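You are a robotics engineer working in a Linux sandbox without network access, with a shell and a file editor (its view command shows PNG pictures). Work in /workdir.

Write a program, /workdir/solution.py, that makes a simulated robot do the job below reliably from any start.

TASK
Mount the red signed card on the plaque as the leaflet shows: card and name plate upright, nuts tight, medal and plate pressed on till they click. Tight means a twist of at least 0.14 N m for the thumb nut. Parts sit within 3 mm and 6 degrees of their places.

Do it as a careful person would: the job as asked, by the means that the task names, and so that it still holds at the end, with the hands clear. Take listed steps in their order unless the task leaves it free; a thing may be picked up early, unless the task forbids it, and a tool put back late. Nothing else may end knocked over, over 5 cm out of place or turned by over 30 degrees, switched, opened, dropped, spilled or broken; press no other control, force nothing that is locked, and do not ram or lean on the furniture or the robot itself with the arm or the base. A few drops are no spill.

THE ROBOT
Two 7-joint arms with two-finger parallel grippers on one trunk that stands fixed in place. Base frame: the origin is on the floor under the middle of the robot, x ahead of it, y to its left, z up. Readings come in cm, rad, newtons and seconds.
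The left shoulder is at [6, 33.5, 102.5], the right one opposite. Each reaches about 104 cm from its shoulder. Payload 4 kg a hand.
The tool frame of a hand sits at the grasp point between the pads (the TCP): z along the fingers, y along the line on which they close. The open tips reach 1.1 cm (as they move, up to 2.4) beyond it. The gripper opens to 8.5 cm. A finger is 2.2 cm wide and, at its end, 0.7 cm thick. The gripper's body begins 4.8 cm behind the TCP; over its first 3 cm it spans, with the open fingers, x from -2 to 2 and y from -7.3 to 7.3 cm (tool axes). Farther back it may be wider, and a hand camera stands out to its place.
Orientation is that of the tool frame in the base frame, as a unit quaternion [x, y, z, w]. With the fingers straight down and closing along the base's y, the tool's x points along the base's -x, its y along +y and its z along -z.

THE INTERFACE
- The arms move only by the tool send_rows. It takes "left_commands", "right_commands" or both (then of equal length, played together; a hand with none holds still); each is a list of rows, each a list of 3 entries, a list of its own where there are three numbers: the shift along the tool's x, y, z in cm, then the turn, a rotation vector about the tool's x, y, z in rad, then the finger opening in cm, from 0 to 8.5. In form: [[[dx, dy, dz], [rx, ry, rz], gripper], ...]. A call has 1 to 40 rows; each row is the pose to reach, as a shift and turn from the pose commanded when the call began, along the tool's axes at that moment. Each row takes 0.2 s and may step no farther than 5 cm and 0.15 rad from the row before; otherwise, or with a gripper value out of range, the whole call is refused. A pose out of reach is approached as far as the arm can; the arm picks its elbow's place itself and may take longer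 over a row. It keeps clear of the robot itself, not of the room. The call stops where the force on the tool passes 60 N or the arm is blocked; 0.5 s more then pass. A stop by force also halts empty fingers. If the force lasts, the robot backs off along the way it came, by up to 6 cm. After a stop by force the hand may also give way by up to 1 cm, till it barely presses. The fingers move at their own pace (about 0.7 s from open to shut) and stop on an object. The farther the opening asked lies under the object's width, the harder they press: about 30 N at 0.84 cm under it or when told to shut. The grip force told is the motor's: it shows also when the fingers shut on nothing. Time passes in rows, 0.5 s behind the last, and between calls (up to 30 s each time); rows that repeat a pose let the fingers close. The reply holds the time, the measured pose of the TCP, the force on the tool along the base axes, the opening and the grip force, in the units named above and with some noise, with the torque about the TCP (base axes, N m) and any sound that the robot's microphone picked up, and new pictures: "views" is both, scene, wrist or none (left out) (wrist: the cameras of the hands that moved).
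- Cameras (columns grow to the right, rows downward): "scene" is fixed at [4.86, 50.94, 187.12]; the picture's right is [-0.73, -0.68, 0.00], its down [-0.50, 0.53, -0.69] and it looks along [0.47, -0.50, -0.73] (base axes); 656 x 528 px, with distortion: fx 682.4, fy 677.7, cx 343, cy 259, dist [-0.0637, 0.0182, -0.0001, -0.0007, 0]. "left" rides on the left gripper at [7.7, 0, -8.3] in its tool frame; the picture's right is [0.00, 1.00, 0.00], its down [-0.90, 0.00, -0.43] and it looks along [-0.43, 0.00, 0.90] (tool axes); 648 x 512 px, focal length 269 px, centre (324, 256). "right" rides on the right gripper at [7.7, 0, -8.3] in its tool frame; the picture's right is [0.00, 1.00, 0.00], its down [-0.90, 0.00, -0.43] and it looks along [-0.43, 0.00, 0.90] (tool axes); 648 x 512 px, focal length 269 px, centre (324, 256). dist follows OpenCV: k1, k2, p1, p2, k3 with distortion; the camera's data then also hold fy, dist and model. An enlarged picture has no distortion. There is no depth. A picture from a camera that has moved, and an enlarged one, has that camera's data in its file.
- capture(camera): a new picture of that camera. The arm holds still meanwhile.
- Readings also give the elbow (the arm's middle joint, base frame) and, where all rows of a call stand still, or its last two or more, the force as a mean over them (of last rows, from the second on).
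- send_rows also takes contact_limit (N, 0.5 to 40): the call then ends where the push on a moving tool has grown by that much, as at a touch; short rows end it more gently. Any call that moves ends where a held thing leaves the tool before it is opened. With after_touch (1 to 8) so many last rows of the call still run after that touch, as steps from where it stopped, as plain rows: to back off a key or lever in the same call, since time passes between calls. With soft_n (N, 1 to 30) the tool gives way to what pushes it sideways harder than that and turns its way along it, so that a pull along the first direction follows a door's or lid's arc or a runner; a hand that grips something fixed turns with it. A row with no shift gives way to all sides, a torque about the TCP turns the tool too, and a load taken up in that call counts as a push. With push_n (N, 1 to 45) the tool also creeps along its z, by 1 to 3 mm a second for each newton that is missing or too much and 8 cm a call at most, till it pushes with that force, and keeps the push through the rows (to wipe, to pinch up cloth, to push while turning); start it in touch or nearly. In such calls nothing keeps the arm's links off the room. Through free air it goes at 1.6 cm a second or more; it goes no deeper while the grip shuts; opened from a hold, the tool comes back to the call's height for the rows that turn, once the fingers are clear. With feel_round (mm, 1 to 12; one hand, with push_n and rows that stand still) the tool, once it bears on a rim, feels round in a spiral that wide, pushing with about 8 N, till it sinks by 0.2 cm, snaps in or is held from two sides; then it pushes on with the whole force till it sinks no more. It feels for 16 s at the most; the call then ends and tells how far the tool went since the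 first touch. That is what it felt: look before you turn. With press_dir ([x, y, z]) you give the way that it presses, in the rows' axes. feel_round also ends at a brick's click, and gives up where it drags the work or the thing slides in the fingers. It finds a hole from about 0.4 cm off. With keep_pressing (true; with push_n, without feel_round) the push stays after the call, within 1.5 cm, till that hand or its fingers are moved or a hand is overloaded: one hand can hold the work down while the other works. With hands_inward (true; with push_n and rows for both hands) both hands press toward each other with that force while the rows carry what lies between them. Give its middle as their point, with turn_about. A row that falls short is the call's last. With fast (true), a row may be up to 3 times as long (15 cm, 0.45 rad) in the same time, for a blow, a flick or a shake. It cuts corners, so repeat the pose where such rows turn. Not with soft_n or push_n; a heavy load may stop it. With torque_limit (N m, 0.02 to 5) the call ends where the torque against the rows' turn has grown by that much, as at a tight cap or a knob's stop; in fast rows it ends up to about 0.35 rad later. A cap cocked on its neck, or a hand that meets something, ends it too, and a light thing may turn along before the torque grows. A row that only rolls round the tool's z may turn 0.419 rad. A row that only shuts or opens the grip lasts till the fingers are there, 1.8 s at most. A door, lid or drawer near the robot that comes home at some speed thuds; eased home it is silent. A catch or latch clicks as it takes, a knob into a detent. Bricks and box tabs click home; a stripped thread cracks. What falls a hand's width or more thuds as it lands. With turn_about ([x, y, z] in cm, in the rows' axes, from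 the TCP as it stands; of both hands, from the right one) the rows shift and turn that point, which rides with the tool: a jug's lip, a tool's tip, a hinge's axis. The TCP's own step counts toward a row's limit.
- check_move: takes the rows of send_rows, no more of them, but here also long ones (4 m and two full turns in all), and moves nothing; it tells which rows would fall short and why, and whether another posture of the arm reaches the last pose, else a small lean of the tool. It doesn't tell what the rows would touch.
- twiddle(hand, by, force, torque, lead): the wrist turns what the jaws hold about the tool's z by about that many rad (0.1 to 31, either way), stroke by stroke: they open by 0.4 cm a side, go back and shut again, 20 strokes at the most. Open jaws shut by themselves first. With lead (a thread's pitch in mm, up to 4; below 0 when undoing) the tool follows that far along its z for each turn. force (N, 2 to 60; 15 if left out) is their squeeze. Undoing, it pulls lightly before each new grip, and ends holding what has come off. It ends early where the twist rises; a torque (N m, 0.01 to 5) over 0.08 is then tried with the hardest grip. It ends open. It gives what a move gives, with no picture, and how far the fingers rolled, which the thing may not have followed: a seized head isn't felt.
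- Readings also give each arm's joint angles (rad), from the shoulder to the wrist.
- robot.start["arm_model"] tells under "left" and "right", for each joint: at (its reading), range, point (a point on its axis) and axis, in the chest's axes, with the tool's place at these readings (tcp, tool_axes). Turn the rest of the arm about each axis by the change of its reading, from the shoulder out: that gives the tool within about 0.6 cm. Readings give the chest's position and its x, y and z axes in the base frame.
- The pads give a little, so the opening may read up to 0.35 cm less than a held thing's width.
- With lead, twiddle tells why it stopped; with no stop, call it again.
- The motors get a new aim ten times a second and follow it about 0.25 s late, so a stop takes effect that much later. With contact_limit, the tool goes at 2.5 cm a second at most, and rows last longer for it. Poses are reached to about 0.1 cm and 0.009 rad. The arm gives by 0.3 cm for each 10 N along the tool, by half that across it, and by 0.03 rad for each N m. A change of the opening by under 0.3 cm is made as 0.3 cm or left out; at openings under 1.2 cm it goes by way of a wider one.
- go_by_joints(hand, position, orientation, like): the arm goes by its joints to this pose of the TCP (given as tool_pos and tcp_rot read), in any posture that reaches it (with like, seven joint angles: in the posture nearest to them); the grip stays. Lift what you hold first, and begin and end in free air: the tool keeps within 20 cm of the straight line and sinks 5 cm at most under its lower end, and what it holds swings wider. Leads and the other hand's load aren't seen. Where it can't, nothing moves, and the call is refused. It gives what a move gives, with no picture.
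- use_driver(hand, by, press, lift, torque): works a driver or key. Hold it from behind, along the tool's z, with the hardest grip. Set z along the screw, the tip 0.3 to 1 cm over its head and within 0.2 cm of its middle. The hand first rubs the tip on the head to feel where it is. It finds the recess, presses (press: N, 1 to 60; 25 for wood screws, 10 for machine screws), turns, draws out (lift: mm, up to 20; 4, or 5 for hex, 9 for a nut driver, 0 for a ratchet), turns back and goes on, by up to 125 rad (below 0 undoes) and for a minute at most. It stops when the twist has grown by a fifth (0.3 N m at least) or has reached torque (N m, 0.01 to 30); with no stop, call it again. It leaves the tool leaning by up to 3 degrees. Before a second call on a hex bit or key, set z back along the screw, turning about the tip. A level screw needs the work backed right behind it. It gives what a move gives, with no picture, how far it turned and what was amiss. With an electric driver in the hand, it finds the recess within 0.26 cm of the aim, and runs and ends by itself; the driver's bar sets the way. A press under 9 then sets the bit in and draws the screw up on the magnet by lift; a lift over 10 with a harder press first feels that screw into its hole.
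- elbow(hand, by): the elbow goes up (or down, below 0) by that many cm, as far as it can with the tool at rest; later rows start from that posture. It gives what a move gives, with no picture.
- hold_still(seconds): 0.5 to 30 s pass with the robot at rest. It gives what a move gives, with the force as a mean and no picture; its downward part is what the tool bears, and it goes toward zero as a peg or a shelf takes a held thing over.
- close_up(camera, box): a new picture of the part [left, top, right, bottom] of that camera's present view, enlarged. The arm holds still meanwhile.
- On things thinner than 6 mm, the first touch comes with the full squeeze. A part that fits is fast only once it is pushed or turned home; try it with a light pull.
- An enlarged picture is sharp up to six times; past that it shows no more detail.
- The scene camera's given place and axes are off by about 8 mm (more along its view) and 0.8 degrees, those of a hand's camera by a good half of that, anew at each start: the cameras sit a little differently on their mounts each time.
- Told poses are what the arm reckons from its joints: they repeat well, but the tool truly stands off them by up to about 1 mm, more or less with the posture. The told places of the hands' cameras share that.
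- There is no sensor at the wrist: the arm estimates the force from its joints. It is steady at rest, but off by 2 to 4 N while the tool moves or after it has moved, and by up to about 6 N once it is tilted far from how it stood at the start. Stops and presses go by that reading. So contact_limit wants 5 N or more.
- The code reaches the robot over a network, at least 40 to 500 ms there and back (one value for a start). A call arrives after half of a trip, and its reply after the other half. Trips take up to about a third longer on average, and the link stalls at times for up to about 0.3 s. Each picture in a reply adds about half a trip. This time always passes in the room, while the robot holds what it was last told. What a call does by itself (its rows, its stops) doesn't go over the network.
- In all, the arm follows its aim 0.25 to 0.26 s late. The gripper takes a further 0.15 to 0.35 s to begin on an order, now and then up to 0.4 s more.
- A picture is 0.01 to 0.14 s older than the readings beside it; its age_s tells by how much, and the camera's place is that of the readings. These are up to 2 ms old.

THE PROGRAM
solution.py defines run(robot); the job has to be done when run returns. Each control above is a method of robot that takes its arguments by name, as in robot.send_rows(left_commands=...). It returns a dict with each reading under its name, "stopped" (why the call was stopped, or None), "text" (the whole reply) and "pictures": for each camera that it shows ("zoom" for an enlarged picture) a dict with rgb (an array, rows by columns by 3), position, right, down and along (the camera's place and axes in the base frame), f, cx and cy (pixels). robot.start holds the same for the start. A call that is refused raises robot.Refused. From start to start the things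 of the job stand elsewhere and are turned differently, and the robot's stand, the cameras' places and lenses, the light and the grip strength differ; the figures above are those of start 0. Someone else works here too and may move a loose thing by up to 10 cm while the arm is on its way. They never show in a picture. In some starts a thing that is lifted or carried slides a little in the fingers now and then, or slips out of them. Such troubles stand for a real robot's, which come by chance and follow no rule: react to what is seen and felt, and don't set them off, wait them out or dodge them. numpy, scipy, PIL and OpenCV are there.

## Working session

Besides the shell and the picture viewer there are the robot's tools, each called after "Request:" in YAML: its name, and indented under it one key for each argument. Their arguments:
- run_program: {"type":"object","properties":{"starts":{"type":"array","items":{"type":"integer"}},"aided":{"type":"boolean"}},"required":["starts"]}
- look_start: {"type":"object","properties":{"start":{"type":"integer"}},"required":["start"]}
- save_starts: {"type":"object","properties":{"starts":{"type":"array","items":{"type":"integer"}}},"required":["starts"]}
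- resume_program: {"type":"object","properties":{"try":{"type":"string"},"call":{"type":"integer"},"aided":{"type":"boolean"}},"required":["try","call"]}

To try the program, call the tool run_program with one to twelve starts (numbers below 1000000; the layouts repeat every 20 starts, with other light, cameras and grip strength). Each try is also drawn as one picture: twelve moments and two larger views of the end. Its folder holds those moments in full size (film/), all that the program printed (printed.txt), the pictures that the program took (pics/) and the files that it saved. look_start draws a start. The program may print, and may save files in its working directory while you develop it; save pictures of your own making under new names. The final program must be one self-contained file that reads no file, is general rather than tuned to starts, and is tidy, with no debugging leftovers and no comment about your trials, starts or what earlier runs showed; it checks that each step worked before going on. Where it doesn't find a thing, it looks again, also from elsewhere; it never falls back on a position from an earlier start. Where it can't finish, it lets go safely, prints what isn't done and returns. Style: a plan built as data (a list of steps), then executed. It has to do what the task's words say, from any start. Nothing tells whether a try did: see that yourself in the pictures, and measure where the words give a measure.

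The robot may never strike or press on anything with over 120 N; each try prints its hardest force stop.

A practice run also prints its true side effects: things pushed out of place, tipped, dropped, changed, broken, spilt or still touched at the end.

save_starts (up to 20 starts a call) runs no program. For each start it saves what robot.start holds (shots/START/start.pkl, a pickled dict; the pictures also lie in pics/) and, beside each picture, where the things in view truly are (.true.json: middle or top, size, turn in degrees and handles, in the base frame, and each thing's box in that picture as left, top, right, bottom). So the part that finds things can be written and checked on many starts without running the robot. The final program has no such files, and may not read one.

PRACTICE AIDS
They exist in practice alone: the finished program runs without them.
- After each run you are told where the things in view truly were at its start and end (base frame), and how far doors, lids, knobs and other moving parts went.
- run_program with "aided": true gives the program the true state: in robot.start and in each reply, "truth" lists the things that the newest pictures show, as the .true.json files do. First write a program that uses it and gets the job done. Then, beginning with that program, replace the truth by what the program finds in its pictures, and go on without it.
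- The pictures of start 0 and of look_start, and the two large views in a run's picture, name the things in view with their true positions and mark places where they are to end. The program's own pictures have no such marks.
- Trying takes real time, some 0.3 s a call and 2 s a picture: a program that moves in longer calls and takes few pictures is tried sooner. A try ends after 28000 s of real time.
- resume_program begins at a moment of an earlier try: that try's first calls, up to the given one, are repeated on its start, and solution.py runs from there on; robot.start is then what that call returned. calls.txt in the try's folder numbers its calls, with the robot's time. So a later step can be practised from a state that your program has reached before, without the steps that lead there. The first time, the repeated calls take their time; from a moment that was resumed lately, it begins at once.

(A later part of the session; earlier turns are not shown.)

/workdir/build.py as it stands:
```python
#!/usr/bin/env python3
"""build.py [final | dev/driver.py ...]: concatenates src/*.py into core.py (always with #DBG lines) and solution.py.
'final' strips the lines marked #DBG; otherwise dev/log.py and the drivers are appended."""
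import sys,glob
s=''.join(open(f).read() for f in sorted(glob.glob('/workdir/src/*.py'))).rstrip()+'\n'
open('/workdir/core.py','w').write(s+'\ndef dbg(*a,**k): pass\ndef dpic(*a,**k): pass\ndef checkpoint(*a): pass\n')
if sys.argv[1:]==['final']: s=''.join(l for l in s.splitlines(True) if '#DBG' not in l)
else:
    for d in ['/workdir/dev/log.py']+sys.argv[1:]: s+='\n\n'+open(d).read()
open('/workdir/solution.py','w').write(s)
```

Request:
run_program:
  starts: [132,133,134,135,136,137]
  aided: true

```text
start 132: the program ran to its end; ended at 609 s after 299 calls; force stops 0; side effects: none; picture: runs/022_start132/film.png
truly, at the start (base frame, cm): walnut plaque middle [38.9, -7.0, 95.3], turned -4.0 degrees; card bed middle [41.5, 9.8, 95.6], turned -90.0 degrees; signed card middle [41.1, -35.0, 95.1], turned -89.0 degrees; acrylic cover middle [41.5, 20.2, 95.3], turned -90.0 degrees; thumb nut middle [52.1, 21.9, 93.7], turned -156.0 degrees; thumb nut middle [32.2, 19.6, 94.5], turned 12.0 degrees; thumb nut middle [28.8, 10.3, 93.9], turned -18.0 degrees; thumb nut middle [31.0, 24.7, 94.5], turned 152.0 degrees; football medal middle [28.3, -22.0, 94.5], turned 73.0 degrees; name plate middle [52.3, -38.4, 93.7], turned 73.0 degrees; parts rest middle [39.1, 15.0, 94.0], turned -90.0 degrees; signed card middle [40.9, -24.6, 95.1], turned -89.0 degrees; parts rest middle [37.0, -29.9, 94.0], turned -89.0 degrees; card plaque leaflet middle [60.8, -4.3, 106.3], turned -88.0 degrees; third cabinet shallow drawer middle [41.3, -5.7, 81.3], slid to 0.0 (shut 0.0, open 32.0); light tent plug middle [71.8, -40.0, 106.0], turned -90.0 degrees
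truly, at the end (base frame, cm): walnut plaque middle [38.9, -6.9, 95.3], turned -4.0 degrees; card bed middle [41.5, 9.8, 95.6], turned -90.0 degrees; signed card middle [41.2, -35.0, 95.1], turned -90.0 degrees; acrylic cover middle [41.5, 20.2, 95.3], turned -90.0 degrees; thumb nut middle [52.1, 21.9, 93.7], turned -156.0 degrees; thumb nut middle [32.2, 19.6, 94.5], turned 12.0 degrees; thumb nut middle [28.8, 10.3, 93.9], turned -18.0 degrees; thumb nut middle [31.0, 24.7, 94.5], turned 152.0 degrees; football medal middle [44.1, -3.7, 95.3], turned -4.0 degrees; name plate middle [43.6, -10.9, 95.3], turned -4.0 degrees; parts rest middle [37.2, -29.9, 94.0], turned -90.0 degrees; signed card middle [41.1, -24.6, 95.1], turned -90.0 degrees; parts rest middle [39.1, 15.0, 94.0], turned -90.0 degrees
truly, parts that move: third cabinet shallow drawer slides from 0 (shut) to 320 (open) mm: 0 at the start, 0 to 0 on the way, 0 at the end; third cabinet tool drawer slides from 0 (shut) to 320 (open) mm: 0 at the start, 0 to 0 on the way, 0 at the end; second cabinet shallow drawer slides from 0 (shut) to 320 (open) mm: 0 at the start, 0 to 0 on the way, 0 at the end
press the medal on: the medal has slid too far in the fingers

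start 133: the program ran to its end; ended at 633 s after 283 calls; force stops 0; side effects: none; picture: runs/022_start133/film.png
truly, at the start (base frame, cm): walnut plaque middle [50.0, -2.2, 95.3], turned -95.0 degrees; card bed middle [51.5, 14.8, 95.6], turned -90.0 degrees; signed card middle [51.4, -32.5, 95.1], turned -91.0 degrees; acrylic cover middle [51.5, 25.2, 95.3], turned -90.0 degrees; thumb nut middle [38.7, 29.9, 93.8], turned -78.0 degrees; thumb nut middle [41.6, 22.5, 94.5], turned -90.0 degrees; thumb nut middle [38.2, 21.9, 93.7], turned 174.0 degrees; thumb nut middle [41.6, 12.5, 94.5], turned -90.0 degrees; football medal middle [41.2, -24.9, 94.5], turned 148.0 degrees; name plate middle [61.9, -34.5, 93.7], turned 99.0 degrees; signed card middle [51.6, -22.1, 95.1], turned -91.0 degrees; parts rest middle [47.5, -27.2, 94.0], turned -91.0 degrees; parts rest middle [49.1, 20.0, 94.0], turned -90.0 degrees; card plaque leaflet middle [70.8, 0.9, 106.3], turned -90.0 degrees; third cabinet shallow drawer middle [51.3, -0.7, 81.3], slid to 0.0 (shut 0.0, open 32.0)
truly, at the end (base frame, cm): walnut plaque middle [49.9, -2.3, 95.3], turned -96.0 degrees; card bed middle [51.5, 14.8, 95.6], turned -90.0 degrees; signed card middle [51.4, -32.5, 95.1], turned -91.0 degrees; acrylic cover middle [51.5, 25.2, 95.3], turned -90.0 degrees; thumb nut middle [38.7, 29.9, 93.8], turned -78.0 degrees; thumb nut middle [41.6, 22.5, 94.5], turned -90.0 degrees; thumb nut middle [38.2, 21.9, 93.7], turned 174.0 degrees; thumb nut middle [41.6, 12.5, 94.5], turned -90.0 degrees; football medal middle [53.0, -7.7, 95.3], turned 85.0 degrees; name plate middle [45.9, -6.9, 95.3], turned -95.0 degrees; parts rest middle [47.5, -27.2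, 94.0], turned -91.0 degrees; signed card middle [51.8, -22.1, 95.1], turned -91.0 degrees; parts rest middle [49.1, 20.0, 94.0], turned -90.0 degrees
truly, parts that move: third cabinet shallow drawer slides from 0 (shut) to 320 (open) mm: 0 at the start, 0 to 0 on the way, 0 at the end; third cabinet tool drawer slides from 0 (shut) to 320 (open) mm: 0 at the start, 0 to 0 on the way, 0 at the end; second cabinet shallow drawer slides from 0 (shut) to 320 (open) mm: 0 at the start, 0 to 0 on the way, 0 at the end
press the name plate on, upright: the name plate has slipped out of the fingers

start 134: the program ran to its end; ended at 579 s after 295 calls; force stops 0; side effects: none; picture: runs/022_start134/film.png
truly, at the start (base frame, cm): walnut plaque middle [36.5, 0.3, 95.3], turned -3.0 degrees; card bed middle [41.5, 19.8, 95.6], turned -90.0 degrees; signed card middle [43.7, -26.5, 95.1], turned -90.0 degrees; acrylic cover middle [41.5, 30.2, 95.3], turned -90.0 degrees; thumb nut middle [30.7, 31.7, 94.5], turned -90.0 degrees; thumb nut middle [41.4, 36.9, 93.7], turned 8.0 degrees; thumb nut middle [30.6, 13.6, 93.7], turned -21.0 degrees; thumb nut middle [45.4, 11.5, 93.7], turned 90.0 degrees; football medal middle [45.8, -35.7, 93.7], turned -49.0 degrees; name plate middle [35.0, -32.8, 93.8], turned -173.0 degrees; parts rest middle [39.7, -21.4, 94.0], turned -90.0 degrees; signed card middle [43.6, -16.1, 95.1], turned -90.0 degrees; parts rest middle [39.1, 25.0, 94.0], turned -90.0 degrees; card plaque leaflet middle [61.7, 6.7, 106.3], turned -91.0 degrees; light tent plug middle [71.8, -30.0, 106.0], turned -90.0 degrees; third cabinet shallow drawer middle [41.3, 4.3, 81.3], slid to 0.0 (shut 0.0, open 32.0)
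truly, at the end (base frame, cm): walnut plaque middle [36.5, 0.3, 95.3], turned -3.0 degrees; card bed middle [41.5, 19.8, 95.6], turned -90.0 degrees; signed card middle [43.7, -26.5, 95.1], turned -90.0 degrees; acrylic cover middle [41.5, 30.2, 95.3], turned -90.0 degrees; thumb nut middle [30.7, 31.7, 94.5], turned -90.0 degrees; thumb nut middle [41.4, 36.9, 93.7], turned 8.0 degrees; thumb nut middle [30.6, 13.6, 93.7], turned -21.0 degrees; thumb nut middle [45.4, 11.5, 93.7], turned 90.0 degrees; football medal middle [41.7, 3.7, 95.3], turned 178.0 degrees; name plate middle [41.3, -3.5, 95.3], turned -3.0 degrees; parts rest middle [39.1, 25.0, 94.0], turned -90.0 degrees; parts rest middle [39.7, -21.4, 94.0], turned -90.0 degrees; signed card middle [43.7, -16.1, 95.1], turned -90.0 degrees; light tent cord middle [63.0, -40.0, 94.6]
truly, parts that move: third cabinet shallow drawer slides from 0 (shut) to 320 (open) mm: 0 at the start, 0 to 0 on the way, 0 at the end; third cabinet tool drawer slides from 0 (shut) to 320 (open) mm: 0 at the start, 0 to 0 on the way, 0 at the end; second cabinet shallow drawer slides from 0 (shut) to 320 (open) mm: 0 at the start, 0 to 0 on the way, 0 at the end; second cabinet tool drawer slides from 0 (shut) to 320 (open) mm: 0 at the start, 0 to 0 on the way, 0 at the end

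start 135: the program ran to its end; ended at 458 s after 264 calls; force stops 0; side effects: none; picture: runs/022_start135/film.png
truly, at the start (base frame, cm): walnut plaque middle [58.6, -4.5, 95.3], turned -91.0 degrees; card bed middle [61.5, 14.8, 95.6], turned -90.0 degrees; signed card middle [62.5, -31.3, 95.1], turned -90.0 degrees; acrylic cover middle [61.5, 25.2, 95.3], turned -90.0 degrees; thumb nut middle [56.0, 8.5, 93.7], turned 82.0 degrees; thumb nut middle [50.7, 24.2, 94.5], turned -63.0 degrees; thumb nut middle [51.2, 31.6, 93.7], turned 55.0 degrees; thumb nut middle [48.7, 10.7, 93.9], turned -83.0 degrees; football medal middle [50.2, -22.0, 94.6], turned -99.0 degrees; name plate middle [63.0, -41.0, 93.7], turned -36.0 degrees; parts rest middle [58.5, -26.1, 94.0], turned -90.0 degrees; signed card middle [62.4, -20.9, 95.1], turned -90.0 degrees
truly, at the end (base frame, cm): walnut plaque middle [58.6, -4.5, 95.3], turned -91.0 degrees; card bed middle [61.5, 14.8, 95.6], turned -90.0 degrees; signed card middle [62.5, -31.3, 95.1], turned -90.0 degrees; acrylic cover middle [61.5, 25.2, 95.3], turned -90.0 degrees; thumb nut middle [56.0, 8.5, 93.7], turned 82.0 degrees; thumb nut middle [50.7, 24.2, 94.5], turned -63.0 degrees; thumb nut middle [51.2, 31.6, 93.7], turned 55.0 degrees; thumb nut middle [48.7, 10.7, 93.9], turned -83.0 degrees; football medal middle [62.1, -9.6, 95.3], turned -91.0 degrees; name plate middle [54.9, -9.4, 95.3], turned -91.0 degrees; parts rest middle [58.5, -26.1, 94.0], turned -90.0 degrees; parts rest middle [59.1, 20.0, 94.0], turned -90.0 degrees; signed card middle [62.4, -20.9, 95.1], turned -90.0 degrees
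truly, parts that move: third cabinet shallow drawer slides from 0 (shut) to 320 (open) mm: 0 at the start, 0 to 0 on the way, 0 at the end; third cabinet tool drawer slides from 0 (shut) to 320 (open) mm: 0 at the start, 0 to 0 on the way, 0 at the end; second cabinet shallow drawer slides from 0 (shut) to 320 (open) mm: 0 at the start, 0 to 0 on the way, 0 at the end; second cabinet tool drawer slides from 0 (shut) to 320 (open) mm: 0 at the start, 0 to 0 on the way, 0 at the end; third cabinet lowest drawer slides from 0 (shut) to 320 (open) mm: 0 at the start, 0 to 0 on the way, 0 at the end

start 136: the program ran to its end; ended at 531 s after 262 calls; force stops 0; side effects: none; picture: runs/022_start136/film.png
truly, at the start (base frame, cm): walnut plaque middle [51.4, 3.8, 95.3], turned -93.0 degrees; card bed middle [51.5, 19.8, 95.6], turned -90.0 degrees; signed card middle [52.4, -30.5, 95.1], turned -92.0 degrees; acrylic cover middle [51.5, 30.2, 95.3], turned -90.0 degrees; thumb nut middle [46.5, 36.8, 93.7], turned -84.0 degrees; thumb nut middle [53.7, 36.8, 93.7], turned 147.0 degrees; thumb nut middle [38.3, 31.0, 94.0], turned -81.0 degrees; thumb nut middle [41.6, 17.5, 94.5], turned -90.0 degrees; football medal middle [39.6, -18.3, 94.5], turned -134.0 degrees; name plate middle [39.2, -32.9, 94.6], turned 4.0 degrees; signed card middle [52.9, -20.1, 95.1], turned -92.0 degrees; parts rest middle [48.7, -25.1, 94.0], turned -92.0 degrees; parts rest middle [49.1, 25.0, 94.0], turned -90.0 degrees; third cabinet shallow drawer middle [51.3, 4.3, 81.3], slid to 0.0 (shut 0.0, open 32.0); card plaque leaflet middle [71.0, 6.0, 106.3], turned -90.0 degrees
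truly, at the end (base frame, cm): walnut plaque middle [51.4, 3.8, 95.3], turned -93.0 degrees; card bed middle [51.5, 19.8, 95.6], turned -90.0 degrees; signed card middle [52.4, -30.5, 95.1], turned -92.0 degrees; acrylic cover middle [51.5, 30.2, 95.3], turned -90.0 degrees; thumb nut middle [46.5, 36.8, 93.7], turned -84.0 degrees; thumb nut middle [53.7, 36.8, 93.7], turned 147.0 degrees; thumb nut middle [38.3, 31.0, 94.0], turned -81.0 degrees; thumb nut middle [41.6, 17.5, 94.5], turned -90.0 degrees; football medal middle [54.7, -1.3, 95.3], turned -93.0 degrees; name plate middle [47.5, -1.0, 95.3], turned -93.0 degrees; parts rest middle [48.7, -25.1, 94.0], turned -92.0 degrees; parts rest middle [49.1, 25.0, 94.0], turned -90.0 degrees; signed card middle [52.9, -20.1, 95.1], turned -92.0 degrees
truly, parts that move: third cabinet shallow drawer slides from 0 (shut) to 320 (open) mm: 0 at the start, 0 to 0 on the way, 0 at the end; third cabinet tool drawer slides from 0 (shut) to 320 (open) mm: 0 at the start, 0 to 0 on the way, 0 at the end; second cabinet shallow drawer slides from 0 (shut) to 320 (open) mm: 0 at the start, 0 to 0 on the way, 0 at the end; second cabinet tool drawer slides from 0 (shut) to 320 (open) mm: 0 at the start, 0 to 0 on the way, 0 at the end
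press the name plate on, upright: the name plate is not where it was

start 137: the program ran to its end; ended at 499 s after 256 calls; force stops 0; side effects: none; picture: runs/022_start137/film.png
truly, at the start (base frame, cm): walnut plaque middle [38.5, 2.4, 95.3], turned 173.0 degrees; card bed middle [39.6, 18.7, 95.6], turned -92.0 degrees; signed card middle [43.0, -27.9, 95.1], turned -92.0 degrees; acrylic cover middle [40.0, 29.1, 95.3], turned -92.0 degrees; thumb nut middle [30.2, 31.8, 94.5], turned -92.0 degrees; thumb nut middle [30.0, 26.8, 94.5], turned -92.0 degrees; thumb nut middle [55.3, 31.0, 93.7], turned 69.0 degrees; thumb nut middle [36.4, 36.7, 93.7], turned 120.0 degrees; football medal middle [29.0, -13.2, 93.8], turned -67.0 degrees; name plate middle [30.9, -33.1, 94.2], turned 152.0 degrees; signed card middle [43.4, -17.5, 95.1], turned -92.0 degrees; parts rest middle [39.2, -22.5, 94.0], turned -92.0 degrees; parts rest middle [37.4, 24.0, 94.0], turned -92.0 degrees; card plaque leaflet middle [60.9, 4.3, 106.3], turned -92.0 degrees; third cabinet shallow drawer middle [41.3, 4.3, 81.3], slid to 0.0 (shut 0.0, open 32.0); light tent plug middle [71.8, -30.0, 106.0], turned -90.0 degrees
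truly, at the end (base frame, cm): walnut plaque middle [38.5, 2.4, 95.3], turned 173.0 degrees; card bed middle [39.6, 18.7, 95.6], turned -92.0 degrees; signed card middle [43.0, -27.9, 95.1], turned -92.0 degrees; acrylic cover middle [40.0, 29.1, 95.3], turned -92.0 degrees; thumb nut middle [30.2, 31.8, 94.5], turned -92.0 degrees; thumb nut middle [30.0, 26.8, 94.5], turned -92.0 degrees; thumb nut middle [55.3, 31.0, 93.7], turned 69.0 degrees; thumb nut middle [36.4, 36.7, 93.7], turned 120.0 degrees; football medal middle [33.1, -0.5, 95.3], turned -7.0 degrees; name plate middle [34.0, 6.6, 95.3], turned 172.0 degrees; parts rest middle [37.4, 24.0, 94.0], turned -92.0 degrees; parts rest middle [39.2, -22.5, 94.0], turned -92.0 degrees; light tent button middle [19.7, -63.5, 113.0], slid to -0.0 (shut 0.0, open 0.2); signed card middle [45.2, -17.4, 95.1], turned -90.0 degrees; light tent cord middle [63.0, -40.0, 94.6]
truly, parts that move: third cabinet shallow drawer slides from 0 (shut) to 320 (open) mm: 0 at the start, 0 to 0 on the way, 0 at the end; third cabinet tool drawer slides from 0 (shut) to 320 (open) mm: 0 at the start, 0 to 0 on the way, 0 at the end; second cabinet shallow drawer slides from 0 (shut) to 320 (open) mm: 0 at the start, 0 to 0 on the way, 0 at the end; second cabinet tool drawer slides from 0 (shut) to 320 (open) mm: 0 at the start, 0 to 0 on the way, 0 at the end; light tent button slides from 0 (shut) to 2 (open) mm: -0 at the start, -0 to -0 on the way, -0 at the end
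```

```bash
cd /workdir; for s in 132 133 134 135 136 137; do echo "== $s"; sed -n '/TUMBLED\|no tumble/,$p' runs/022_start$s/log.txt | grep "TUMBLED\|no tumble\|inspect\|truth\|SETBACK\|accept\|relay\|drag\|setback" | sed 's/\[[^]]*\] ->//; s/ held.*//; s/ above.*//; s/aside.*deg/deg/' | cut -c1-120 | grep -v "truth" | uniq; done
```

```text
== 132
 330 #161 TUMBLED medal [32.26 -26.00 98.51|120.3° t108.0°]
 366 #175 inspect right medal  [32.38 -25.55 95.55|-151.0° t90.2°] fit 0.53 colour 0.53
 468 #216 SETBACK the medal has slid too far in the fingers
 496 #231 inspect right medal  [33.80 -29.77 95.31|11.8° t0.5°] fit 0.82 colour 0.63
 552 #267 accept medal score 0.82 deg 0.03 [0.007 -0.057 0.028]
 552 #267 no tumble name plate
 605 #298 accept name plate score 0.52 deg 1.04 [-0.010 -0.002 0.077]
== 133
 353 #158 TUMBLED medal [45.21 -22.61 98.44|58.6° t108.0°]
 387 #171 inspect right medal  [45.63 -22.76 95.52|-131.4° t90.1°] fit 0.61 colour 0.61
 408 #177 plan medal right relay w 3.60
 456 #199 inspect right medal  [41.88 -26.41 95.29|39.5° t26.8°] fit 0.78 colour 0.55
 540 #238 accept medal score 0.79 deg 0.91 [0.040 -0.036 0.134]
 540 #238 no tumble name plate
 585 #258 SETBACK the name plate has slipped out of the fingers
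 595 #265 inspect right name plate  [45.85 -6.94 96.15|-95.2° t0.8°] fit 0.68 colour 0.71
 628 #282 accept name plate score 0.47 deg 0.98 [0.006 -0.019 0.038]
== 134
 290 #151 TUMBLED medal [36.30 -18.93 98.47|17.8° t108.0°]
 302 #159 inspect right medal  [33.49 -21.10 96.22|26.0° t113.0°] fit 0.38 colour 0.38
 318 #165 inspect right medal  [32.85 -19.97 95.53|-159.4° t90.4°] fit 0.55 colour 0.55
 338 #172 plan medal right relay w 3.60
 378 #194 inspect right medal  [30.32 -22.39 95.21|129.9° t49.1°] fit 0.77 colour 0.34
 394 #200 inspect right medal  [30.33 -22.38 95.23|129.9° t49.0°] fit 0.80 colour 0.34
 483 #247 accept medal score 0.83 deg 0.64 [0.006 -0.010 0.073]
 497 #253 tumble setback the fingers did not get round the name plate
 510 #261 inspect right name plate  [35.13 -33.27 94.39|-173.1° t34.9°] fit 0.56 colour 0.56
 575 #294 accept name plate score 0.51 deg 1.68 [0.008 -0.015 0.026]
== 135
 260 #150 TUMBLED medal [52.94 -23.41 98.59|83.2° t108.0°]
 270 #158 inspect right medal  [51.53 -25.96 93.87|144.2° t179.2°] fit 0.69 colour 0.69
 286 #164 inspect right medal  [51.54 -25.96 93.90|54.2° t179.6°] fit 0.66 colour 0.66
 302 #170 plan medal right relay w 3.60
 350 #194 inspect right medal  [53.30 -24.78 95.45|102.8° t0.4°] fit 0.81 colour 0.61
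 402 #231 accept medal score 0.81 deg 0.29 [0.023 0.005 0.096]
 402 #231 no tumble name plate
 454 #263 accept name plate score 0.51 deg 1.22 [0.009 -0.010 0.056]
== 136
== 137
 302 #150 TUMBLED medal [35.91 -17.93 98.42|-171.2° t100.5°]
 313 #158 inspect right medal  [38.29 -13.96 94.68|93.0° t46.7°] fit 0.28 colour 0.18
 328 #164 inspect right medal  [38.51 -13.68 95.38|111.8° t26.4°] fit 0.80 colour 0.66
 411 #214 accept medal score 0.80 deg 0.80 [0.019 0.083 0.050]
 425 #220 tumble setback the left hand fell short of its goal
 495 #255 accept name plate score 0.53 deg 0.95 [-0.006 0.064 0.141]
```

```bash
cd /workdir && ./build.py && python3 -c "import solution"
```

```text
(no output)
```

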